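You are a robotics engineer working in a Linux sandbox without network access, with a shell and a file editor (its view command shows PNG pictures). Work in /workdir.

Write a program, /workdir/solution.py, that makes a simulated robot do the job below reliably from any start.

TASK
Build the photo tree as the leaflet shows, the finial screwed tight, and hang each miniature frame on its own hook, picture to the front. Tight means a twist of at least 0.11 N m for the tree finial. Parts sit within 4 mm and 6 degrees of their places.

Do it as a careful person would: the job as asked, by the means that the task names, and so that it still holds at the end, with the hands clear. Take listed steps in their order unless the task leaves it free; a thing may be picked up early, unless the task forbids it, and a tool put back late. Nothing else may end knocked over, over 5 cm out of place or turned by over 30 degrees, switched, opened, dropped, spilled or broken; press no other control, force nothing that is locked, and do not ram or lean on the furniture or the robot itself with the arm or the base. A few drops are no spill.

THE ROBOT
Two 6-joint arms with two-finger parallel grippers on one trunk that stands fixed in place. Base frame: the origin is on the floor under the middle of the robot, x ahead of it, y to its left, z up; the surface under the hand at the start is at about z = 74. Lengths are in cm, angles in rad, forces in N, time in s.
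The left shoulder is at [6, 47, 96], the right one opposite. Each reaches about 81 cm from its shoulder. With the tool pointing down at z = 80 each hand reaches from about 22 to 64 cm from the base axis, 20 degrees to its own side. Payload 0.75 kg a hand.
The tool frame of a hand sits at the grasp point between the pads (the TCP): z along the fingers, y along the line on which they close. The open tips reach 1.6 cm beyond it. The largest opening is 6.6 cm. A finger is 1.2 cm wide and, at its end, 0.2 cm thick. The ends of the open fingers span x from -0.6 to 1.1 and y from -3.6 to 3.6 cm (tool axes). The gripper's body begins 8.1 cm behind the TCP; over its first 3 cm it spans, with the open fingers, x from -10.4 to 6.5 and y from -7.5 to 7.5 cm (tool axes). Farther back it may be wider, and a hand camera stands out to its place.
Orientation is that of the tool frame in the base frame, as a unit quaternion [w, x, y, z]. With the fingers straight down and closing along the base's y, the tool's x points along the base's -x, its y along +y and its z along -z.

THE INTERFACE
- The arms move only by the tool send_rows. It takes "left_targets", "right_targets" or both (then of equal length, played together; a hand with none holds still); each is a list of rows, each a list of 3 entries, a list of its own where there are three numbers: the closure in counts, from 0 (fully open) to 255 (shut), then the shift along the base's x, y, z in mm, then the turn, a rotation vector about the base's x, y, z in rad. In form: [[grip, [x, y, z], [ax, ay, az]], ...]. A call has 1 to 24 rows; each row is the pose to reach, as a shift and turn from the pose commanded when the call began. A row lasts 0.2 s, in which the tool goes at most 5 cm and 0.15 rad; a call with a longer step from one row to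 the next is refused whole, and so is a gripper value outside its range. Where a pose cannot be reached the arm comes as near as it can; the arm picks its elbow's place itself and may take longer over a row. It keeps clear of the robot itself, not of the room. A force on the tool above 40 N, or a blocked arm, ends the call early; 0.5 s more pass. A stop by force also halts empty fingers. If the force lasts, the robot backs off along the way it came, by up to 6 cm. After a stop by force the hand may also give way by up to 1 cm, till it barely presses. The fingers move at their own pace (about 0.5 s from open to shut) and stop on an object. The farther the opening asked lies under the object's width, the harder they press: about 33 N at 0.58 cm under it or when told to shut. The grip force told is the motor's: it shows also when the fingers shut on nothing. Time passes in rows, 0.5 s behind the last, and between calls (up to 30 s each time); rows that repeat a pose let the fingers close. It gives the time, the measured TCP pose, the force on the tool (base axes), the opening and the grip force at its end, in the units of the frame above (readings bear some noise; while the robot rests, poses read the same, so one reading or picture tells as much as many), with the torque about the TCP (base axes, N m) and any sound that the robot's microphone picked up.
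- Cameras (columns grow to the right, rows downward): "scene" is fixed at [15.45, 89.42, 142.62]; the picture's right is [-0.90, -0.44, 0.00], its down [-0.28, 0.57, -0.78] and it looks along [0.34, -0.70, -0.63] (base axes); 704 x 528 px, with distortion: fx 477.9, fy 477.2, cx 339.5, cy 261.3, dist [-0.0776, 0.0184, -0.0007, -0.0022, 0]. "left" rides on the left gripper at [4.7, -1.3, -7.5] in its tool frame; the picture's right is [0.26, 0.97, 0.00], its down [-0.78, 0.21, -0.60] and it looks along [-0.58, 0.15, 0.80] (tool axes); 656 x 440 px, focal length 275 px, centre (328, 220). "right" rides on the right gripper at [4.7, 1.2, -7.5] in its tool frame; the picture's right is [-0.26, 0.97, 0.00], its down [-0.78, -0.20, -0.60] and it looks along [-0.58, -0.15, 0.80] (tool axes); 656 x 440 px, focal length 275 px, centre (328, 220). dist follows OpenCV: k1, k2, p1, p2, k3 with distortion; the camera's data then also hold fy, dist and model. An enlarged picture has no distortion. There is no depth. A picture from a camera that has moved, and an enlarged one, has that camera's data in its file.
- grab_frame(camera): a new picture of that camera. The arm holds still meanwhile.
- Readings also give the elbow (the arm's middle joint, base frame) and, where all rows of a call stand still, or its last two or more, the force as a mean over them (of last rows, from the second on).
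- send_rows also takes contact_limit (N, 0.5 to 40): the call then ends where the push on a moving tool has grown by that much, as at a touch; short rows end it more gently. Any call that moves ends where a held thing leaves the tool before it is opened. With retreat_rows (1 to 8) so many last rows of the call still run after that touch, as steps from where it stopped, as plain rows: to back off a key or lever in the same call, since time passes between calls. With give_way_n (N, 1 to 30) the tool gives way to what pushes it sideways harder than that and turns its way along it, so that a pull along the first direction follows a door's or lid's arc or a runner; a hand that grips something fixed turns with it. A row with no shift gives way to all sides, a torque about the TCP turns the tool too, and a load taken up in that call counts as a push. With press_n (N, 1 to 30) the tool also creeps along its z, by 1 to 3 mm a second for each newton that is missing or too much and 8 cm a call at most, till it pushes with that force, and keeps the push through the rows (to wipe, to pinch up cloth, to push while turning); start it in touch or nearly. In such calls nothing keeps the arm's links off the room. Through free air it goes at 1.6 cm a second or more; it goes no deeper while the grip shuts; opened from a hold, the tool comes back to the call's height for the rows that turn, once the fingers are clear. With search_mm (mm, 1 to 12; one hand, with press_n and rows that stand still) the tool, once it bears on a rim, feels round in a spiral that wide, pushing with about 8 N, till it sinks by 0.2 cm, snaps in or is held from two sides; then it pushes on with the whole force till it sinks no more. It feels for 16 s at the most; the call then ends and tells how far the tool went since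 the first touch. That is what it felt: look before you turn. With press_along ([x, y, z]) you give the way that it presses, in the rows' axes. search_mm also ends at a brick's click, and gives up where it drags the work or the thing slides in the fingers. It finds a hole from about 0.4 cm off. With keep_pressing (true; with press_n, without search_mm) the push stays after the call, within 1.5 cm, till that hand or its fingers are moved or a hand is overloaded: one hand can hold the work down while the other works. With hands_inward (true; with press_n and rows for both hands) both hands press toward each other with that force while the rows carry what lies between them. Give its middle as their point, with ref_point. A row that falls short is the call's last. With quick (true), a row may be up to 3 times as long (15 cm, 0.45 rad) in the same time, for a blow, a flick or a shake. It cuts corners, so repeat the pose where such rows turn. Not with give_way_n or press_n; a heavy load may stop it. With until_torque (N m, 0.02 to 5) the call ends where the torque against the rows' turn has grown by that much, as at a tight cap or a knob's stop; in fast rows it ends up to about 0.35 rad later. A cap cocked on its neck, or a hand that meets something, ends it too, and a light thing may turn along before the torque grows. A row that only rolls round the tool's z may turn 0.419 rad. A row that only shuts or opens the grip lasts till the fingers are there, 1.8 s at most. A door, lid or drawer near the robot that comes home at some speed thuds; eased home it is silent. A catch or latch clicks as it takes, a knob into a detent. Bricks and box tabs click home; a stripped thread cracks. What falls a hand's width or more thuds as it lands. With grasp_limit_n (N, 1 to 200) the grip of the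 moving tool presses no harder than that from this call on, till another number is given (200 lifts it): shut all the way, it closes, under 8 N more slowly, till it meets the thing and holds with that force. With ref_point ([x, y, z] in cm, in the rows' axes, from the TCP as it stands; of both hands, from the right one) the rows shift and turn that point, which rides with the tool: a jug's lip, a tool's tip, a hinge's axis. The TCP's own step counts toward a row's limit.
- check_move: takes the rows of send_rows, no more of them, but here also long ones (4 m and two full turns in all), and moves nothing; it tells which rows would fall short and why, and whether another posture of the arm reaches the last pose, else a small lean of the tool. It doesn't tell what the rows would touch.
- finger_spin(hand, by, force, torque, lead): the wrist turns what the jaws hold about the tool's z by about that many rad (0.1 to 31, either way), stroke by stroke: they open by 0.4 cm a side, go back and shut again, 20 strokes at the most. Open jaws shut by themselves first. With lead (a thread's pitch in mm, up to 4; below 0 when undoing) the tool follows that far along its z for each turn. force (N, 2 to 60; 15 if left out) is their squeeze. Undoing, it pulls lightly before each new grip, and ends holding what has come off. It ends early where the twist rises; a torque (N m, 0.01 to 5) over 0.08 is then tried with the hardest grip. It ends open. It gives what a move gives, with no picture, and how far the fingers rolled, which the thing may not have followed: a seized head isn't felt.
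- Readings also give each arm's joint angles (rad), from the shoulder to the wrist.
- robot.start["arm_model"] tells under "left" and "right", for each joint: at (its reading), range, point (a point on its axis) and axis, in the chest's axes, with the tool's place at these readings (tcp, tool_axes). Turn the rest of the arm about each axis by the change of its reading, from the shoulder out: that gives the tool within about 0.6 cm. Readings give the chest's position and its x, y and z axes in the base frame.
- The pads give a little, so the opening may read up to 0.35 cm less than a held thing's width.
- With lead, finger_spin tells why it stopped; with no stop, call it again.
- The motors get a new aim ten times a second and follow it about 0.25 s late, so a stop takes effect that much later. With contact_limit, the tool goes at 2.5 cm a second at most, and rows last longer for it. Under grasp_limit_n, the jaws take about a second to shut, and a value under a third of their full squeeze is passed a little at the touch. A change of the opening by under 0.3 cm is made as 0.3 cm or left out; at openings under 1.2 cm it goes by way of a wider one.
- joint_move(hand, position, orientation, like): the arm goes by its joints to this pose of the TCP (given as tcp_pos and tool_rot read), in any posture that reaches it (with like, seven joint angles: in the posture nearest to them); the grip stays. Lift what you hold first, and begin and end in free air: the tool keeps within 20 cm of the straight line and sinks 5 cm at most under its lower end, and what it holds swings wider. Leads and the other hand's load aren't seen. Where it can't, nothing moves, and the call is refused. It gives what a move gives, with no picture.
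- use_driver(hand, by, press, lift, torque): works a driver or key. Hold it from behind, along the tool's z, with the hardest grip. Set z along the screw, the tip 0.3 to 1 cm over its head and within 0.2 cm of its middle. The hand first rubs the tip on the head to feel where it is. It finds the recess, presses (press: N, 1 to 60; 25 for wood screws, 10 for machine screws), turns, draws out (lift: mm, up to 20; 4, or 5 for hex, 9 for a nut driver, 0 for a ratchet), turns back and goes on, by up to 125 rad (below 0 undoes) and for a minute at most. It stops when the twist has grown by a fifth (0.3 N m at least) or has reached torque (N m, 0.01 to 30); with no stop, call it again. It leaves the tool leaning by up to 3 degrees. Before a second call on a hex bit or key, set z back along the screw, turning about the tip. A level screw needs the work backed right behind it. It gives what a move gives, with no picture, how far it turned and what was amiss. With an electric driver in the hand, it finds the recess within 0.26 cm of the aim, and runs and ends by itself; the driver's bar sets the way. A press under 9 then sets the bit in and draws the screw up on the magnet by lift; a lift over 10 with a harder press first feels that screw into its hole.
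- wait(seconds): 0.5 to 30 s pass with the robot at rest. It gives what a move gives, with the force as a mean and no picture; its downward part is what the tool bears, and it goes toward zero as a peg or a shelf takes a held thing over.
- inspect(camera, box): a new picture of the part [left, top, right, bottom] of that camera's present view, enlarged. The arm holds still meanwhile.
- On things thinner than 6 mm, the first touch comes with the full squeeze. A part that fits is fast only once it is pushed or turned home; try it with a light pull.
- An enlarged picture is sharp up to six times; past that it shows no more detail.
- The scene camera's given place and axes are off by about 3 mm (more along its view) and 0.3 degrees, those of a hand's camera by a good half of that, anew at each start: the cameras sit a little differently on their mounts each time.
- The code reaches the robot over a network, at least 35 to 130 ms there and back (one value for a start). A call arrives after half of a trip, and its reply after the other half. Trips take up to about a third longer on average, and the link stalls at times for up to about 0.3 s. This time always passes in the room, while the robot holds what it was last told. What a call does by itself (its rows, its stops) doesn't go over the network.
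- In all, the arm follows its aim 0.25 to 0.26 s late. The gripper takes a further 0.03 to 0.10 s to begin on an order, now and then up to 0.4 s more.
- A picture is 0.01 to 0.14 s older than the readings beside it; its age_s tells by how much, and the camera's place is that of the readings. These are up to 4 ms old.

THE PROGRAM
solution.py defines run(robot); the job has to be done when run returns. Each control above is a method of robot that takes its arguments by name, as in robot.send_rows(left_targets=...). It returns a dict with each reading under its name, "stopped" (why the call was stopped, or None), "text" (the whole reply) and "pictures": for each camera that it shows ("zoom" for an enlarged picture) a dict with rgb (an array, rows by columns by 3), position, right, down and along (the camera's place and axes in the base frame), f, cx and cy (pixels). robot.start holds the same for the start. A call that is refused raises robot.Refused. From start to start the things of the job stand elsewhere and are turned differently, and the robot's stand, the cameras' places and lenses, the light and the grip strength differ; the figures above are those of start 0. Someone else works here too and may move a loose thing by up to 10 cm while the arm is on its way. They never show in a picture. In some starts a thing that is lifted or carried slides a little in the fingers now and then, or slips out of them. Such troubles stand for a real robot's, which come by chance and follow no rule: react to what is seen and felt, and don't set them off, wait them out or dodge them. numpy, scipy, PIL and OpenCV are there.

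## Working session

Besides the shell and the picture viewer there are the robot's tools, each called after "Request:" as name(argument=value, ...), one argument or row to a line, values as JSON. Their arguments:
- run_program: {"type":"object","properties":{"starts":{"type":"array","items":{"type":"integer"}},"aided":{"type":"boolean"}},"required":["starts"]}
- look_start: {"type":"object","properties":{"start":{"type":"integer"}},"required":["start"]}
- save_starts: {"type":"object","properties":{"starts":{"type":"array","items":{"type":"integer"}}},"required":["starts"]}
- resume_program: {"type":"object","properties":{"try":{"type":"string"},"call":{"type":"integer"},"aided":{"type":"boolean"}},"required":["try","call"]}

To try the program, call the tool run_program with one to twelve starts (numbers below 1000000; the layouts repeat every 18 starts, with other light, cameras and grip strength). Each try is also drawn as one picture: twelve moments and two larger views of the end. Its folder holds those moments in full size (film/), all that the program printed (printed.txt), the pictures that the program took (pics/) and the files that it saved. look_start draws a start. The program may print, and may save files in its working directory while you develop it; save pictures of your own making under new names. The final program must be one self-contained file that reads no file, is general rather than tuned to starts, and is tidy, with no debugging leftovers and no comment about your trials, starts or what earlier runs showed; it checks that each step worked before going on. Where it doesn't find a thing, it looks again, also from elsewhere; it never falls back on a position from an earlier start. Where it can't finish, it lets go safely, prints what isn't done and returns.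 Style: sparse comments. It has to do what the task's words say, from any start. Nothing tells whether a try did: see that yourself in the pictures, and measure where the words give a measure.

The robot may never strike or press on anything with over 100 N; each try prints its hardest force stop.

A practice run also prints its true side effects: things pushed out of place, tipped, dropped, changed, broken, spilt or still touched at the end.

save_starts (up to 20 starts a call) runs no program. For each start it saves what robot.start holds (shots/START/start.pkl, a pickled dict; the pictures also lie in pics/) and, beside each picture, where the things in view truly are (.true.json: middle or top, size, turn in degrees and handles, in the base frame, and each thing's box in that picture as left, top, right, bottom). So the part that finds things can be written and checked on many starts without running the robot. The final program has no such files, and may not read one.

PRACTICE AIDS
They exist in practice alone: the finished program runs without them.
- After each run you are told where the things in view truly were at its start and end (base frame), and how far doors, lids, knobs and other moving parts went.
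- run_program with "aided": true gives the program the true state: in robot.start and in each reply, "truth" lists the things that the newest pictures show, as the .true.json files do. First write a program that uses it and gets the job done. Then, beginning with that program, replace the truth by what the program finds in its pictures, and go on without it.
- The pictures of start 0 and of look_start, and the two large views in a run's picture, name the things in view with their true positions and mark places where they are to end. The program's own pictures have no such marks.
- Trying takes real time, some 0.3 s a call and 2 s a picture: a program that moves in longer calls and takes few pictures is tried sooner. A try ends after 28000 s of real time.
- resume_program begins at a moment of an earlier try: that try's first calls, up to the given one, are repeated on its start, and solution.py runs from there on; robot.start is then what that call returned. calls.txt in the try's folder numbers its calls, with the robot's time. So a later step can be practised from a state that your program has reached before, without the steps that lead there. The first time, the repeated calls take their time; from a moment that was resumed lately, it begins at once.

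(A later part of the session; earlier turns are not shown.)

```bash
cd /workdir && cat src/i_find.py
```

```text
# ---------------------------------------------------------------- finding things

RESTING = {"board": [np.eye(4)], "foot": [np.eye(4)],
           "trunk": [np.eye(4)] + [turn(X, 90) @ turn(Z, a) for a in (0, 30, 60)],
           "branch": [turn(X, a) for a in (0, 61, -113, 180)],
           "finial": [turn(X, a) for a in (0, 90, 72, 140, 180)],
           "frame": [turn(X, a) for a in (0, 90, -90)] + [turn(Y, a) for a in (90, -90)],
           "plate": [turn(X, a) for a in (0, -90)]}
PATTERNED = {"frame": 0.06, "plate": 0.15}
TABLE_AREA = grid(range(24, 78, 2), range(-58, 66, 2), [TABLE + 2])


def patch(point, radius):
    return TABLE_AREA[norm(TABLE_AREA[:, :2] - point[:2]) < radius]


def rest_on(model, R, height=0.0):
    return shift(z=height - (model.points @ R[2, :3]).min()) @ R


def outline_of(thing):
    return apply(thing.T, thing.model.points)


def pattern(picture, points, things):
    """How much the colour changes from point to point in this grid."""
    u, depth = picture.project(points)
    rgb = cv2.GaussianBlur(picture.rgb.astype(np.float32), (0, 0), 0.5 + 0.04 * picture.f / depth.mean())
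    colour, seen = np.log(pick(rgb.transpose(2, 0, 1), u) + 4), picture.shows(points.reshape(-1, 3), things).reshape(depth.shape)
    steps = [(abs(c[:, :-2] + c[:, 2:] - 2 * c[:, 1:-1]).max(0))[s[:-2] & s[2:]] for c, s in ((colour, seen), (colour.swapaxes(1, 2), seen.T))]
    return np.concatenate(steps).mean() if seen.mean() > 0.4 else np.nan


class Finder(Site):
    def __init__(self, robot):
        super().__init__(robot)
        self.branch_board = self.add("board", "branch board", BRANCH_BOARD)
        self.frame_board = self.add("board", "frame board", FRAME_BOARD)
        self.foot = self.add("foot", "foot", FOOT)
        kit = [("trunk", name, THREADED_TRUNK if name == "threaded trunk" else PLAIN_TRUNK) for name in TRUNK_SPOTS]
        kit += [("frame", *item) for item in FRAMES.items()] + [("branch", *item) for item in BRANCHES.items()]
        self.parts = {name: self.add(kind, name, model) for kind, name, model in kit + [("plate", "plate", PLATE), ("finial", "finial", FINIAL)]}
        self.parts["foot"] = self.foot

    def search(self, eye, area, margin=2):
        """A picture of the area, ready to be searched. None if the camera sees too little of it."""
        if not eye or self.lens(eye).shows(area).sum() < min(0.3 * len(area), 20):
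            return None
        picture = self.shoot(eye, area, margin)
        fit(self.belief, picture, self.things, self.things)
        return Search(picture, self.things, area) if picture.shows(area).any() else None

    def views(self, area):
        """Searches of the area: from the scene camera, then piece by piece from the hands."""
        for arm in self.arms:
            self.park(arm)
        yield self.search(self.scene, area)
        while len(area):
            target = area[(cdist(area, area) < 12).sum(1).argmax()]
            yield self.search(self.gaze(target, 30), patch(target, 18))
            area = area[norm(area - target) > 12]

    def candidates(self, thing, searches, rests, slop, count):
        model, loose = thing.model, thing.kind not in ("board", "foot")
        guesses = []
        for search, level in itertools.product(searches, (0.3 * loose, FOOT_TOP)[:1 + (loose and self.foot in self.things)]):
            T = search.guesses(model, [rest_on(model, R, level) for R in rests], (0, 360) if loose else (-165, -15), count)
            off_foot = norm(T[:, :2] @ np.r_[model.centre, 1] - self.foot.T[:2, 3]) if self.foot in self.things else np.full(len(T), 99)
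            guesses.append(T[off_foot < 8 if level == FOOT_TOP else (off_foot > 6.5) | (np.arange(len(T)) == 0)])
        return climb(searches, model, np.concatenate(guesses), slop, loose)

    def locate(self, thing, areas=(), berths=()):
        """Find a thing: at one of these berths, in one of these areas, or else anywhere on the table."""
        self.lose(thing)
        for area in [*areas, TABLE_AREA]:
            for board in [t for t in self.things if t.kind == thing.kind == "board"]:
                area = area[board.model.depth(apply(inv(board.T), area)) > 7]
            for search in filter(None, self.views(area)):
                slop = 0.5 + thing.model.radius / 20
                found = self.candidates(thing, [search], RESTING[thing.kind], slop, 60000)
                if berths:
                    found += climb([search], thing.model, np.array([berth.T for berth in berths]), 0.4, True)
                for T, score in sorted(found, key=lambda option: -option[1])[:3]:
                    note("candidate", thing.name, np.round(T[:3, 3], 1), f"{score:.2f}", search.picture.eye.name)  #D
                    if score > 0.5 and self.pin_down(thing, T, berths):
                        return
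        raise Unseen(f"the {thing.name} is nowhere to be seen")

    def pin_down(self, thing, T, berths):
        """Look closely where the thing seems to be, from two sides if possible, and settle on its pose."""
        model, centre, loose = thing.model, apply(T, thing.model.centre), thing.kind not in ("board", "foot")
        area = np.vstack([apply(T, model.cloud[::9]), patch(centre, min(model.radius, 5) + 1)])
        searches = [self.search(self.scene, area)]
        if thing.kind != "board" or not searches[0]:
            searches.append(self.search(self.gaze(centre, 20 + model.radius / 2), area))
        searches = list(filter(None, searches))
        if not searches:
            return False
        slop = 0.3 + model.radius / 30
        found = [self.candidates(thing, searches, [R], slop, 12000)[0] for R in RESTING[thing.kind]]
        found = [(*option, None) for option in found + climb(searches, model, np.array([T] * 20), slop, loose)]
        for berth in berths:
            if norm(apply(berth.T, model.centre) - centre) < 5 + model.radius:
                T, score = climb(searches, model, np.array([berth.T] * 10), 0.3, True)[0]
                if norm(apply(T, model.points) - apply(berth.T, model.points)).mean() < 0.9:
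                    found.append((berth.T, score + 0.03, berth))
        note("rests", [f"{tilt_of(T):.0f}:{score:.2f}{'b' * bool(b)}" for T, score, b in found], len(searches))  #D
        T, score, berth = max(found, key=lambda option: option[1])
        least = 0.47 if not loose else 0.6 if berth or len(searches) > 1 else 0.68
        if score < least or (thing.kind == "board" and not self.stock(thing, T, searches)):
            return False
        if berth:
            self.place(thing, berth.owner, berth.seat, spread(0.2, 0.3, 2, 4), berth)
        else:
            self.place(thing, None, T, spread(0.3, 0.3, 4, 4) if loose else spread(0.5, 0.02, 0.05, 3))
        sights = [fit(self.belief, search.picture, self.things, self.things).get(thing) for search in searches]
        note("pinned", thing.name, np.round(apply(thing.T, model.centre), 1), f"{yaw_of(thing.T):.0f} {tilt_of(thing.T):.0f}", [s and round(float(s.match.mean()), 2) for s in sights])  #D
        if max(s.match.mean() if s else 0 for s in sights) < (0.35 if thing.kind == "board" else 0.5):
            self.lose(thing)
        elif thing.kind in ("frame", "plate") and not berth:
            thing.tumbled = True
            self.read_face(thing, searches[-1].picture)
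        return thing in self.things

    def read_face(self, part, picture):
        """A frame or the plate has the same outline either way round, but only its front is patterned."""
        eye = unit(apply(inv(part.T), picture.eye.T[:3, 3]) - part.model.centre)
        side, others, flip = np.sign(eye[1]), [t for t in self.things if t is not part], np.eye(4)
        bands = [(1.5, 2.35), (0.45, 1.3)] if part.kind == "plate" else [(1.1, 4.8)]
        grids = [np.stack(np.meshgrid(np.arange(-1.5, 1.6, 0.2), [side * 0.2], np.arange(*band, 0.2)), -1)[0] for band in bands]
        busy = [pattern(picture, apply(part.T, points), others) for points in grids]
        note("face", part.name, np.round(eye, 2), np.round(busy, 3))  #D
        if abs(eye[1]) > 0.4 and np.isfinite(busy).all():
            front = max(busy) > PATTERNED[part.kind]
            if front == (side > 0):
                flip = turn(Z, 180)
            if front and np.argmax(busy):
                flip = flip @ pose(2 * part.model.centre) @ turn(Y, 180)
        self.turn_round(part, flip)

    def turn_round(self, part, flip):
        """Give a part another of the poses that look alike. What is known of its place stays."""
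        before = part.axes()
        part.local = part.local @ flip
        F = np.eye(len(self.belief.cov))
        F[part.at, part.at] = np.linalg.solve(part.axes(), before)
        self.belief.cov = F @ self.belief.cov @ F.T

    def load_of(self, board):
        """The parts that come on this board, and the places that it has for them."""
        names, spots = (TRUNK_SPOTS, TRUNK_SPOTS.values()) if board is self.branch_board else ([*HOOKS, "plate"], [*HOLDERS, PLATE_SPOT])
        return [self.parts[name] for name in names], np.array([shift(*at, BOARD_TOP) for at in spots])

    def stock(self, board, T, searches):
        """Place the parts that are seen standing on the board at this pose. Tells whether there are enough of them."""
        parts, seats = self.load_of(board)
        if set(parts) & set(self.things):
            return True
        scores = np.max([[search.score(part.model, T @ seats, 0.3) for part in parts] for search in searches], 0)
        pairs = [(i, k) for i, k in zip(*linear_sum_assignment(-scores)) if scores[i, k] > 0.52]
        note("stock", np.round(scores[linear_sum_assignment(-scores)], 2), [(parts[i].name[:3], int(k)) for i, k in pairs])  #D
        for i, k in pairs if len(pairs) > len(seats) / 2 else ():
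            self.place(parts[i], board, seats[k], spread(0.1, 0.02, 0.4, 1.5))
        return len(pairs) > len(seats) / 2

    def restock(self, board):
        """Tell the parts on a board apart again, from close by."""
        parts, seats = self.load_of(board)
        area = np.vstack([apply(board.T @ seat, parts[0].model.cloud[::9]) for seat in seats])
        pictures = [self.shoot(eye, area, 2) for eye in (self.gaze(area.mean(0), 24), self.scene) if eye]
        for picture in filter(None, pictures):
            fit(self.belief, picture, self.things, self.things)
        for part in parts:
            self.lose(part)
        self.stock(board, board.T, [Search(picture, self.things, area) for picture in pictures if picture and picture.shows(area).any()])

    def calibrate(self, arm, target):
        """Learn the arm's errors from two views of known things, and its camera's from the fingers."""
        for heading, opening in ((-20 * arm.side, OPEN), (-70 * arm.side, 2.0)):
            if self.gaze(target, 25, [arm], heading) or self.gaze(target, 32, [arm], heading):
                arm.jaws(opening)
                picture, before, outcomes = self.shoot(arm.camera), self.belief.save(), []
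                while len(outcomes) < 6 and all(mark < 0.72 for mark, _ in outcomes):
                    self.belief.restore(before)
                    outcomes.append((agreement(fit(self.belief, picture, self.things, self.things)), self.belief.save()))
                note("locks", np.round([mark for mark, _ in outcomes], 2))  #D
                self.belief.restore(max(outcomes, key=lambda outcome: outcome[0])[1])
                arm.fingers.model = finger_model(arm.opening)
                picture = self.shoot(arm.camera, apply(arm.T, grid([0.3], (-opening / 2 - 0.8, opening / 2 + 0.8), (1.6, -1.5))))
                picture.blockers = []
                fit(self.belief, picture, [arm.fingers], [arm.fingers])
                seen = self.look(arm.camera)
                note("calibrated", {t.name[:6]: f"{s.match.mean():.2f}" for t, s in seen.items()}, np.round(arm.error[:6] * 1000))  #D

    def find_edge(self):
        """Measure where the table begins in front of the foot."""
        y, xs = self.foot.T[1, 3], np.arange(18, self.foot.T[0, 3] - 7, 0.25)
        area = grid(xs, y + np.arange(-12, 13), [TABLE])
        search = self.search(self.gaze(np.array([28, y, TABLE]), 30), area)
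        if not search:
            raise Trouble("the table's edge cannot be seen")
        u = search.picture.project(area)[0]
        votes = ((pick(search.chance("table"), u) - 0.5) * pick(search.free, u)).reshape(len(xs), -1).sum(1)
        self.table.local[:2, 3] = xs[::-1][np.cumsum(votes[::-1]).argmax()], y
        note("edge", self.table.local[:2, 3], self.foot.T[:2, 3])  #D

    def homes(self, thing):
        """The berths in which a part may have come."""
        if thing.kind == "branch":
            seat = shift(*SEATS[thing.name], BOARD_TOP + 1.2)
            return [Berth("table", self.branch_board, seat @ turn(Z, a), [Z * 3.0]) for a in (90, -90)]
        board = self.branch_board if thing.kind == "trunk" else self.frame_board
        parts, seats = self.load_of(board)
        return [Berth("table", board, seat, [Z * 3.0]) for seat in seats if thing in parts]

    def survey(self):
        for board in (self.branch_board, self.frame_board):
            self.locate(board)
        self.calibrate(self.right, self.frame_board.T[:3, 3])
        self.calibrate(self.left, self.branch_board.T[:3, 3])
        self.restock(self.branch_board)
        self.locate(self.foot, [patch((self.branch_board.T + self.frame_board.T)[:3, 3] / 2, 20)])
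        self.find_edge()
        for thing in list(self.lost):
            board = self.frame_board if thing.kind in ("frame", "plate") else self.branch_board
            self.locate(thing, [patch(board.T[:3, 3], 30)], self.homes(thing))
```

```bash
cd /workdir && cat src/g_site.py; cat /tmp/r58.py
```

```text
# ---------------------------------------------------------------- the workplace

RESTS = np.array([(heading, -1.3, 2.75, 0, 1.1, 0) for heading in (0.7, 1.4, 0, -0.7)])
UNFOLD = np.array([0, 0.45, -0.3, 0, 0, 0])
WORK_AREA = np.vstack([grid(range(28, 70, 4), range(-50, 56, 4), [77]), grid((36, 40), range(-10, 25, 4), range(76, 104, 3))])


class Room:
    """What one arm has to keep clear of, as things stand now."""

    def __init__(self, site, arm, without=()):
        self.arm, self.table = arm, inv(site.table.T)
        things = [t for t in site.things if t not in without and t is not arm.held]
        self.clouds = [apply(t.T, t.model.cloud) for t in things]
        self.centres = np.array([apply(t.T, t.model.centre) for t in things]).reshape(-1, 3)
        self.radii = np.array([t.model.radius for t in things])
        self.coarse = np.vstack([c[::7] for c in self.clouds] + [np.zeros(3)])
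        self.slabs = [(TABLE_TOP, shift(z=-10 * bool(site.lost)) @ self.table), (LEAFLET, self.table), (PLATFORM, np.eye(4))]
        other = site.other(arm)
        self.other = other.balls(other.true_angles(other.q))

    def to_things(self, model, T, limit):
        near = np.flatnonzero(norm(self.centres - apply(T, model.centre)) < self.radii + model.radius + limit)
        return model.clearance(apply(inv(T), np.vstack([self.clouds[i] for i in near])), limit) if len(near) else limit

    def clearance(self, model, T, limit):
        to_slabs = min(slab.clearance(apply(back @ T, model.cloud), limit) for slab, back in self.slabs)
        return min(self.to_things(model, T, limit), to_slabs)

    def body(self, angles, limit):
        """Clearance of the palm and the links in this posture."""
        centres, radii = self.arm.balls(angles)
        to_other = (cdist(centres, self.other[0]) - radii[:, None] - self.other[1]).min() - 2
        centres, radii = centres[5:-3], radii[5:-3]
        to_things = (cdist(centres, self.coarse).min(1) - radii).min()
        to_slabs = min((slab.depth(apply(back, centres)) - radii).min() for slab, back in self.slabs)
        palm = self.clearance(palm_model(self.arm.side), self.arm.chain(angles)[0], limit)
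        return min(palm, to_other, to_things, to_slabs)

    def freedom(self, angles, opening, limit=2.0):
        """Clearance of the whole arm with what it holds."""
        T, held = self.arm.chain(angles)[0], self.arm.held
        least = min(self.body(angles, limit), self.clearance(finger_model(round(opening, 1)), T, limit))
        return min(least, self.clearance(held.model, T @ held.local, limit)) if held else least

    def inset(self, angles):
        """How far behind the table's edge the held part is: should it slip, it is to land on the table."""
        held = self.arm.held
        return apply(self.table @ self.arm.chain(angles)[0] @ held.local, held.model.centre)[1] if held else np.inf

    def route(self, start, goal, opening):
        """Postures that lead freely from one posture to another, found by growing a tree from each end."""
        ends = np.array([start, goal])
        tight = np.array([self.freedom(q, opening) for q in ends])
        inset = min(4, *map(self.inset, ends)) - 1

        def free(a, b):
            """The share of the straight way from a to b that is free."""
            n = int(norm((b - a) * LEVER) / 1.2) + 1
            for i in range(1, n + 1):
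                q = a + (b - a) * i / n
                needed = min(1.5, (tight - 0.2 - 0.15 * abs(tight) + 0.12 * norm((ends - q) * LEVER)).min())
                if self.inset(q) < inset or self.freedom(q, opening) < needed:
                    return (i - 1) / n
            return 1

        def advance(a, b):
            """Postures from a toward b, as far as the way is free. The wrist passes straight with the other joints still."""
            stops, path = [b], [a]
            if a[4] * b[4] < 0:
                straight = a + (b - a) * a[4] / (a[4] - b[4])
                stops = [straight + np.eye(6)[4] * np.copysign(0.22, q[4]) for q in (a, b)] + stops
            for stop in stops:
                share = free(path[-1], stop)
                if share < 1:
                    return path[1:] + [path[-1] + (stop - path[-1]) * share * (stop[4] * path[-1][4] > 0)]
                path.append(stop)
            return path[1:]

        def grow(tree, target):
            branch = tree[norm((np.array([path[-1] for path in tree]) - target) * LEVER).argmin()]
            tree.append(branch + advance(branch[-1], target))
            return tree[-1]

        trees = [[[start]], [[goal]]]
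        for k in range(1500):
            inset -= 0.02
            near = grow(trees[k % 2], self.detour(ends, min(3 + k / 10, 14)) if k else goal)
            far = grow(trees[1 - k % 2], near[-1])
            if far[-1] is near[-1]:
                path, out = (near + far[-2::-1])[::1 - 2 * (k % 2)], [start]
                while len(path) > 1:
                    ways = ((i, advance(path[0], path[i])) for i in range(len(path) - 1, 1, -1))
                    i, way = next(((i, way) for i, way in ways if way[-1] is path[i]), (1, path[1:2]))
                    out, path = out + way, path[i:]
                return out[1:]
        raise Trouble(f"no free way for the {self.arm.name} arm")

    def detour(self, ends, scatter):
        while True:
            q = ends[0] + (ends[1] - ends[0]) * np.clip(RANDOM.uniform(-0.7, 1.7), 0, 1)
            T = self.arm.chain(q)[0]
            away = Z * RANDOM.uniform(-0.3, 2) - T[:3, 2] * RANDOM.uniform(0, 1)
            T = nudged(T, scatter * (np.r_[away, 0, 0, 0] + RANDOM.normal(size=6) * spread(0.6, 0.3, 1.5, 3)))
            options = self.arm.angles(T)[np.isfinite(self.arm.strain(T))]
            if len(options) and norm((apply(T, -WRIST * Z) - self.arm.shoulder)[:2]) > 11:
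                return options[norm(options - q).argmin()]


class Site:
    """The robot, its cameras and the things whose places are known."""

    def __init__(self, robot):
        self.robot, self.belief, self.things, self.lost = robot, Belief(), [], []
        self.arms = self.left, self.right = [Arm(robot, self.belief, name) for name in ("left", "right")]
        shot = robot.start["pictures"]["scene"]
        self.scene = Thing(self.belief, "scene", None, None, camera_pose(shot), spread(0.35, 0.35, 0.3, 0.3))
        self.lenses = {name: Lens(robot.start["pictures"][name], eye)
                       for name, eye in (("scene", self.scene), ("left", self.left.camera), ("right", self.right.camera))}
        self.table = Thing(self.belief, "table", None, None, pose((20, 0, TABLE)) @ turn(Z, -90), np.zeros(6))
        self.choose_rests(WORK_AREA)

    def other(self, arm):
        return self.right if arm is self.left else self.left

    def add(self, kind, name, model):
        """A thing whose place is not known yet."""
        thing = Thing(self.belief, name, model, None, np.eye(4), np.zeros(6))
        thing.kind, thing.berth, thing.tumbled, thing.failed = kind, None, False, []
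        self.lost.append(thing)
        return thing

    def lose(self, thing):
        if thing in self.things:
            self.things.remove(thing)
            self.lost.append(thing)

    def place(self, thing, parent, local, sigma, berth=None):
        thing.put(parent, local, sigma, berth and berth.pivot)
        thing.berth = berth
        if thing in self.lost:
            self.lost.remove(thing)
            self.things.append(thing)

    def lens(self, eye):
        """The camera's plain view as it is now, without taking a picture."""
        lens = self.lenses[eye.name]
        lens.T, lens.blockers = eye.T, [shape for arm in self.arms for shape in arm.outline(eye)]
        return lens

    def shoot(self, eye, points=None, margin=0.6):
        """A picture: the whole view, or one enlarged round these points. None if they are out of view."""
        lens = self.lens(eye)
        middle, size = lens.size / 2, lens.size
        if points is not None:
            u, z = lens.project(points)
            if not ((z > 2) & (u > 0).all(1) & (u < size).all(1)).any():
                return None
            low, high = np.clip(u[z > 2].min(0), 0, size), np.clip(u[z > 2].max(0), 0, size)
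            size = size * np.clip(((high - low + 2 * margin * lens.f / z[z > 2].mean()) / size).max(), 1 / 6, 1)
            middle = np.clip((low + high) / 2, size / 2, lens.size - size / 2)
        if points is None and eye is not self.scene:
            shot = self.robot.grab_frame(camera=eye.name)["pictures"][eye.name]
        else:
            corners = np.r_[middle - size / 2, middle + size / 2].round().astype(int).tolist()
            shot = self.robot.inspect(camera=eye.name, box=corners)["pictures"]["zoom"]
        if eye.parent:
            eye.parent.refine(camera_pose(shot) @ inv(eye.parent.mount), 4)
        return Picture(shot, eye, lens.blockers)

    def look(self, eye, points=None, margin=0.6):
        """Take a picture and fit all known things to it. Returns the sights of those in view."""
        picture = self.shoot(eye, points, margin)
        if not picture:
            return {}
        before = self.belief.save()
        seen = fit(self.belief, picture, self.things, self.things)
        if eye.parent and agreement(seen) < 0.6:
            # The arm may not be where it is thought to be.
            first = self.belief.save()
            self.belief.restore(before)
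            eye.parent.distrust()
            again = fit(self.belief, picture, self.things, self.things)
            note("DISTRUST", eye.name, round(agreement(seen), 2), round(agreement(again), 2))  #D
            if again and agreement(again) > max(agreement(seen) + 0.12, 0.62):
                return again
            self.belief.restore(first)
        return seen

    def go(self, arm, goal, opening=None):
        """Move the arm by a free way to these joint readings. Where two joints line up, it goes by a joint move."""
        if abs(arm.q - arm.rest).max() < 0.15:
            arm.swing(arm.rest + UNFOLD)
        elif arm.astray:
            arm.swing(arm.q)
        path = Room(self, arm).route(arm.true_angles(arm.q), arm.true_angles(goal), max(opening or 0, arm.opening))
        if opening:
            arm.count = round(np.interp(opening, *COUNTS))
        last, leg = arm.q, []
        for angles in path[:-1]:
            q = 2 * angles - arm.true_angles(angles)
            if leg and angles[4] * arm.true_angles(last)[4] < 0:
                arm.drive(leg)
                arm.swing(q)
                leg = []
            else:
                leg += [q, q]
            last = q
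        slow = min(2.0 / (norm((goal - last) * LEVER) + 1e-6), 0.5)
        arm.drive(leg + [goal + (last - goal) * slow * k for k in (1, 0.3, 0)])

    def travel(self, arm, T, later=(), opening=None):
        """Move the tool to this pose, in a posture that suits the later poses too."""
        cost = np.minimum(arm.strain(np.array([T, *later])), 20).max(0) + 0.15 * norm(arm.angles(T) - arm.q)
        self.go(arm, arm.posture(T, cost.argmin()), opening)

    def gaze(self, target, distance, arms=None, heading=None):
        """Bring a hand's camera to look down at the target between its fingers. Returns that camera, if any can."""
        options, arms = [], [arm for arm in arms or self.arms if not arm.held]
        for arm, (yaw, pitch) in itertools.product(arms, grid(range(-180, 180, 20), range(-25, 36, 10))):
            R, ray = facing(yaw, pitch), apply(arm.camera.local, distance * unit(np.array([0, -0.3, 1])))
            T = pose(target - R[:3, :3] @ ray, R)
            aside = 0 if heading is None else abs(wrap(yaw - heading)) / 30
            options.append((arm.strain(T)[0] + abs(pitch + 5) / 20 + aside, arm, T))
        for cost, arm, T in sorted(options, key=lambda option: option[0])[:40]:
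            room = Room(self, arm)
            room.other = self.other(arm).balls(self.other(arm).parked())
            if cost < 20 and room.freedom(arm.angles(T)[0], OPEN) > 1.9:
                self.park(self.other(arm))
                self.go(arm, arm.posture(T, 0), OPEN)
                return arm.camera

    def choose_rests(self, points):
        """Let each arm rest, folded, where it hides the fewest of these points from the scene camera."""
        lens = self.lens(self.scene)
        for arm in self.arms:
            scores = []
            for q in RESTS:
                lens.blockers = arm.outline(self.scene, q)
                scores.append(lens.shows(points).mean() - 0.01 * abs(q[0] - 0.7))
            arm.rest = RESTS[np.argmax(scores)]

    def park(self, arm):
        if abs(arm.q - arm.parked()).max() > 0.15:
            self.go(arm, arm.rest + UNFOLD)
            arm.swing(arm.rest)


import sys,types; sys.path.insert(0,'/workdir/dev')
from replay import *
run='046_start58'; start,log=loadlog(run); files,fits=pictures(run)
job=Job(types.SimpleNamespace(start=start))
def upto(a,b):
    for c in range(a+1,b+1):
        name,k,r=log[c-1]
        if name in('send_rows','joint_move'):
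            arm=job.left if 'left_targets' in k or k.get('hand')=='left' else job.right; arm.read(r)
def pic(c):
    k=log[c-1][1]; eye={'scene':job.scene,'left':job.left.camera,'right':job.right.camera}[k['camera']]
    return Picture(shot_of(log,files,0,c),eye,job.lens(eye).blockers)
upto(0,8); b=job.branch_board
s7=Search(pic(7),[],TABLE_AREA); print('white',job.scene.white)
for k in range(4):
    f=job.candidates(b,[s7],RESTING['board'],0.5+b.model.radius/20,60000); T=f[0][0]
    s8=Search(pic(8),[],np.vstack([apply(T,b.model.cloud[::9]),patch(T[:3,3],6)]))
    g=job.candidates(b,[s8],RESTING['board'],0.3+b.model.radius/30,12000)[0]
    print(np.round(T[:3,3],1),round(yaw_of(T)),round(tilt_of(T)),f[0][1],'|',np.round(g[0][:3,3],1),round(yaw_of(g[0])),g[1])
    parts,seats=job.load_of(b); print(np.round([s8.score(p.model,g[0]@seats,0.3) for p in parts],2).tolist())
for a,c in ((8,11),(11,13),(13,20),(20,30),(30,188)):
    upto(a,c); p=pic(c); w=p.eye.white; p.eye.white=None; Search(p,[],TABLE_AREA); print(c,p.eye.name,np.round(p.eye.white,3)); 
```

```bash
cd /workdir && cat src/e_vision.py src/d_state.py
```

```text
# ---------------------------------------------------------------- fitting models to pictures

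OPPONENT = np.array([[1 / 3, 1 / 3, 1 / 3], [0.8, -0.8, 0], [0.4, 0.4, -0.8]], np.float32)


def pick(image, pixels, layer=...):
    u = np.clip(pixels + 0.5, 0, np.array(image.shape[:-3:-1]) - 1).astype(int)
    return image[layer, u[..., 1], u[..., 0]]


def remembered(method):
    """Keeps a method's results for as long as its object lives."""
    def wrapper(self, *args):
        kept = self.__dict__.setdefault("kept", {})
        if (method, args) not in kept:
            kept[method, args] = method(self, *args)
        return kept[method, args]
    return wrapper


class Lens:
    """How a camera sees, with the models of what stands in its way."""

    def __init__(self, shot, eye, blockers=()):
        self.eye, self.T, self.f, self.blockers = eye, eye.T, shot["f"], list(blockers)
        self.middle = np.array([shot["cx"], shot["cy"]]) - 0.5
        self.size, self.barrel = np.array(shot["rgb"].shape[1::-1]), shot.get("dist", [0])[0]

    def project(self, P):
        Q = (P - self.T[:3, 3]) @ self.T[:3, :3]
        z = np.maximum(Q[..., 2], 1e-3)
        u = Q[..., :2] / z[..., None]
        if self.barrel:
            u = u * (1 + self.barrel * np.minimum(norm(u), 1) ** 2)[..., None]
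        return u * self.f + self.middle, z

    def rays(self, pixels):
        pixels = np.asarray(pixels, float)
        return np.concatenate([(pixels - self.middle) / self.f, np.ones_like(pixels[..., :1])], -1) @ self.T[:3, :3].T

    def shows(self, P, things=()):
        u, z = self.project(P)
        seen = (z > 2) & (u > 4).all(1) & (u < self.size - 5).all(1)
        for model, T, grow in self.blockers + [(t.model, t.T, 0.0) for t in things]:
            if seen.any():
                seen[seen] = ~model.hides(apply(inv(T), self.T[:3, 3]), apply(inv(T), P[seen]), grow)
        return seen


class Picture(Lens):
    def __init__(self, shot, eye, blockers):
        super().__init__(shot, eye, blockers)
        self.rgb = shot["rgb"]
        smooth = cv2.GaussianBlur(self.rgb.astype(np.float32), (0, 0), 0.8) @ OPPONENT.T
        grain = np.median(norm(smooth[::3, 2::3] - smooth[::3, :-2:3])) / 2
        self.image = smooth / max(grain, 0.3)

    @remembered
    def edge_maps(self, shrink):
        """Edge strength by direction, eight of them, on a shrunk and softened picture."""
        image = cv2.resize(self.image, None, fx=1 / shrink, fy=1 / shrink, interpolation=cv2.INTER_AREA)
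        gx, gy = (cv2.Sobel(image, cv2.CV_32F, *d) / 8 for d in ((1, 0), (0, 1)))
        maps = []
        for angle in np.arange(8) * np.pi / 8:
            c, s = np.cos(angle), np.sin(angle)
            g = np.maximum(norm(gx * c + gy * s) - 2 * norm(gy * c - gx * s), 0).astype(np.float32)
            g = cv2.dilate(g * g / (g * g + 16), np.ones((3, 3)))
            maps.append(np.pad(cv2.GaussianBlur(g, (0, 0), 1.2), 1))
        return np.array(maps)

    def edge_score(self, pixels, normals, shrink):
        way = np.round(np.arctan2(normals[..., 1], normals[..., 0]) * 8 / np.pi).astype(int) % 8
        return pick(self.edge_maps(shrink), (pixels + 0.5) / shrink + 0.5, way)


class Sight:
    """Points along the edges of one thing that a picture should show."""

    def __init__(self, picture, thing, things, step=5):
        self.picture, self.thing, T = picture, thing, thing.T
        P, along, _ = thing.model.edges_from(apply(inv(T), picture.T[:3, 3]), step / picture.f)
        seen = picture.shows(apply(T, P), things)
        self.P = P[seen]
        self.u, depth = picture.project(apply(T, self.P))
        self.blur = max(0.022 * picture.f / np.median(depth), 1.0) if seen.any() else 1.0
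        self.tangent = unit(picture.project(apply(T, self.P + 0.01 * along[seen]))[0] - self.u)
        self.normal = self.tangent[:, ::-1] * (1, -1)
        self.match = np.zeros(len(self.P))

    def slopes(self, directions):
        """How far the points move along these picture directions, per twist of the thing about its origin."""
        picture, T = self.picture, self.thing.T
        W = apply(T, self.P)
        u, z = picture.project(W)
        g = np.c_[directions * picture.f, -((u - picture.middle) * directions).sum(1)] / z[:, None]
        g = g @ picture.T[:3, :3].T
        return np.c_[g, cross(W - T[:3, 3], g)]

    def chain(self):
        return adjoint(pose(-self.thing.T[:3, 3])) @ (self.thing.jacobian() - self.picture.eye.jacobian())

    def probe(self, reach):
        """Candidate edges on the normal through each point."""
        reach = int(max(reach, 2.5 * self.blur)) + 1
        steps = np.arange(-reach - 2, reach + 3)
        profile = 0
        for slide in (-2, 0, 2):
            at = ((self.u + slide * self.tangent)[:, None] + steps[:, None] * self.normal[:, None]).astype(np.float32)
            profile += cv2.remap(self.picture.image, at, None, cv2.INTER_LINEAR, borderMode=cv2.BORDER_REPLICATE) / 3
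        g = norm(profile[:, 2:] - profile[:, :-2]) / 2
        before, here, after = g[:, :-2], g[:, 1:-1], g[:, 2:]
        self.strength = np.where((here >= before) & (here > after) & (here > 1.2), here ** 2 / (here ** 2 + 9), 0)
        self.offset = steps[2:-2] + np.clip((before - after) / np.minimum(2 * (before + after) - 4 * here, -1e-6), -.5, .5)

    def evidence(self, width):
        """Information on the thing's twist, capped by what the model's own errors allow."""
        u, width = self.picture.project(apply(self.thing.T, self.P))[0], max(width, self.blur)
        miss = self.offset - ((u - self.u) * self.normal).sum(1)[:, None]
        weight = self.strength * np.exp(-0.5 * (miss / width) ** 2)
        best = np.arange(len(u)), weight.argmax(1)
        self.match, J = weight[best], self.slopes(self.normal)
        weighted = J.T * self.match / (2 * width ** 2)
        A, g = weighted @ J, weighted @ miss[best]
        centre = apply(self.thing.T, self.P.mean(0))
        ray = centre - self.picture.T[:3, 3]
        move = adjoint(pose(centre - self.thing.T[:3, 3]))
        floor = move @ block_diag(np.eye(3) * 0.01 ** 2 + np.outer(ray, ray) * 0.005 ** 2, np.eye(3) * 0.003 ** 2) @ move.T
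        cap = np.linalg.inv(np.eye(6) + A @ floor)
        return cap @ A, cap @ g


def sights_of(picture, targets, things, step=5):
    picture.T = picture.eye.T
    return [s for s in (Sight(picture, t, things, step) for t in targets) if len(s.P) >= 6]


def lock_on(picture, sights, root):
    """Coarse alignment: the draw from the present doubt that lays the most model edges on picture edges."""
    motion = np.concatenate([np.stack([s.slopes(np.tile(d, (len(s.P), 1))) for d in np.eye(2)], 1) @ (s.chain() @ root)
                             for s in sights])
    some = RANDOM.permutation(len(motion))[:400]
    motion, u, normal = motion[some], *(np.vstack([getattr(s, a) for s in sights])[some] for a in ("u", "normal"))
    _, size, modes = np.linalg.svd(motion.reshape(2 * len(some), -1) / np.sqrt(len(some)), full_matrices=False)
    n = min(int((size > 1.5).sum()), 8)
    if not n:
        return np.zeros(len(root)), 3 * size[0] + 2
    flat = (motion @ modes[:n].T).reshape(-1, n).T
    shrink = int(np.clip(size[0] / 12, 1, 5))

    def rate(draws):
        score = picture.edge_score(u + (draws @ flat).reshape(*draws.shape[:-1], -1, 2), normal, shrink).mean(-1)
        return score - 0.0015 * (draws ** 2).sum(-1)

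    best = np.vstack([np.zeros(n), RANDOM.normal(size=(500 * n, n)) * 1.4])
    best = best[np.argsort(-rate(best))[:60]]
    for jitter, keep in ((5, 60), (4, 60), (3, 36), (2.5, 21), (2, 12), (1.5, 6), (1, 3), (0.7, 1)):
        noise = RANDOM.normal(size=(len(best), max(150 * n // len(best), 4), n)) * np.minimum(jitter * shrink / size[:n], 0.8)
        noise[:, 0] = 0
        tried = best[:, None] + noise
        score = rate(tried)
        best = tried[np.arange(len(best)), score.argmax(1)][np.argsort(-score.max(1))[:keep]]
    return best[0] @ modes[:n], 4.0 * shrink + 2


def fit(belief, picture, targets, things, least=0.3):
    """Update the belief from one picture. Returns how well each target's edges were found, from 0 to 1."""
    sights = sights_of(picture, targets, things)
    if not sights:
        return {}
    root = belief.root()
    y, reach = lock_on(picture, sights, root)
    belief.nudge(root @ y)
    for reach in (reach, max(reach / 2, 4), 4, 3):
        sights = sights_of(picture, targets, things)
        for s in sights:
            s.probe(reach)
        chains = [s.chain() @ root for s in sights]
        for width in reach * np.array([0.5, 0.35, 0.25]):
            H, pull = np.eye(len(y)), -y
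            for s, chain in zip(sights, chains):
                A, g = s.evidence(width)
                if s.match.mean() > least or reach > 3:
                    H += chain.T @ A @ chain
                    pull = pull + chain.T @ g
            d = np.linalg.solve(H, pull)
            belief.nudge(root @ d)
            picture.T, y = picture.eye.T, y + d
    belief.cov = root @ np.linalg.solve(H, root.T)
    return {s.thing: s for s in sights}


def agreement(seen):
    """How well the edges of all these sights were found; 1 where there are too few to tell."""
    matches = np.concatenate([s.match for s in seen.values()] + [[]])
    return matches.mean() if len(matches) > 60 else 1


# ---------------------------------------------------------------- what is known, and how well

class Belief:
    """One Kalman filter over the poses of all things and the hidden errors of arms and cameras."""

    def __init__(self):
        self.nodes, self.cov = [], np.zeros((0, 0))

    def add(self, node, sigma):
        self.nodes.append(node)
        self.cov = block_diag(self.cov, np.diag(np.square(sigma)))
        return slice(len(self.cov) - len(sigma), len(self.cov))

    def root(self):
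        power, axes = np.linalg.eigh(self.cov)
        return axes * np.sqrt(np.maximum(power, 0))

    def nudge(self, d):
        for node in self.nodes:
            node.nudge(d[node.at])

    def save(self):
        return self.cov.copy(), [dict(vars(node)) for node in self.nodes]

    def restore(self, saved):
        self.cov = saved[0].copy()
        for node, fields in zip(self.nodes, saved[1]):
            vars(node).update(fields)

    def fade(self, at, keep, sigma):
        self.cov[at] *= keep
        self.cov[:, at] *= keep
        self.cov[at, at] += np.diag(np.square(sigma))


def spread(across, up, lean, spin):
    return np.array([across, across, up, lean * DEG, lean * DEG, spin * DEG])


class Thing:
    """A part or a camera. Its pose is kept relative to what carries it; from a pivot of the carrier it hangs plumb."""

    def __init__(self, belief, name, model, parent, local, sigma):
        self.belief, self.name, self.model, self.parent, self.local = belief, name, model, parent, local
        self.at, self.pivot, self.white = belief.add(self, sigma), None, None

    @property
    def base(self):
        return plumb(self.parent.T, self.pivot) if self.parent else np.eye(4)

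    @property
    def T(self):
        return self.base @ self.local

    def axes(self):
        return adjoint(pose(self.T[:3, 3], self.base))

    def jacobian(self):
        """The twist about the base's origin that a change of the filter's state gives to this thing."""
        J = self.parent.jacobian() if self.parent else np.zeros((6, len(self.belief.cov)))
        if self.pivot is not None:
            J[:3] -= skew(apply(self.parent.T, self.pivot))[:, :2] @ J[3:5]
            J[3:5] = 0
        J[:, self.at] += self.axes()
        return J

    def nudge(self, d):
        self.local = nudged(self.local, d)

    def put(self, parent, local, sigma, pivot=None):
        self.parent, self.local, self.pivot = parent, local, pivot
        self.belief.fade(self.at, 0, sigma)

    def loosen(self, sigma, pivot=None):
        """Add doubt, along the carrier's axes; it may have turned about the pivot, a point of the carrier."""
        A = (np.eye(6) if pivot is None else adjoint(pose(pivot - self.local[:3, 3]))) * sigma
        self.belief.cov[self.at, self.at] += A @ A.T

    def pass_to(self, parent, sigma):
        """Change the carrier, keeping the pose and what is known of it."""
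        J = self.jacobian() - parent.jacobian()
        self.parent, self.local, self.pivot = parent, inv(parent.T) @ self.T, None
        F = np.eye(J.shape[1])
        F[self.at] = np.linalg.solve(self.axes(), J)
        self.belief.cov = F @ self.belief.cov @ F.T
        self.loosen(sigma)

    def doubt(self, other, point):
        """Standard deviation, in the worst direction, of one of its points relative to another thing."""
        J = np.c_[np.eye(3), -skew(apply(self.T, point))] @ (self.jacobian() - other.jacobian())
        return np.sqrt(np.linalg.eigvalsh(J @ self.belief.cov @ J.T)[-1])
```

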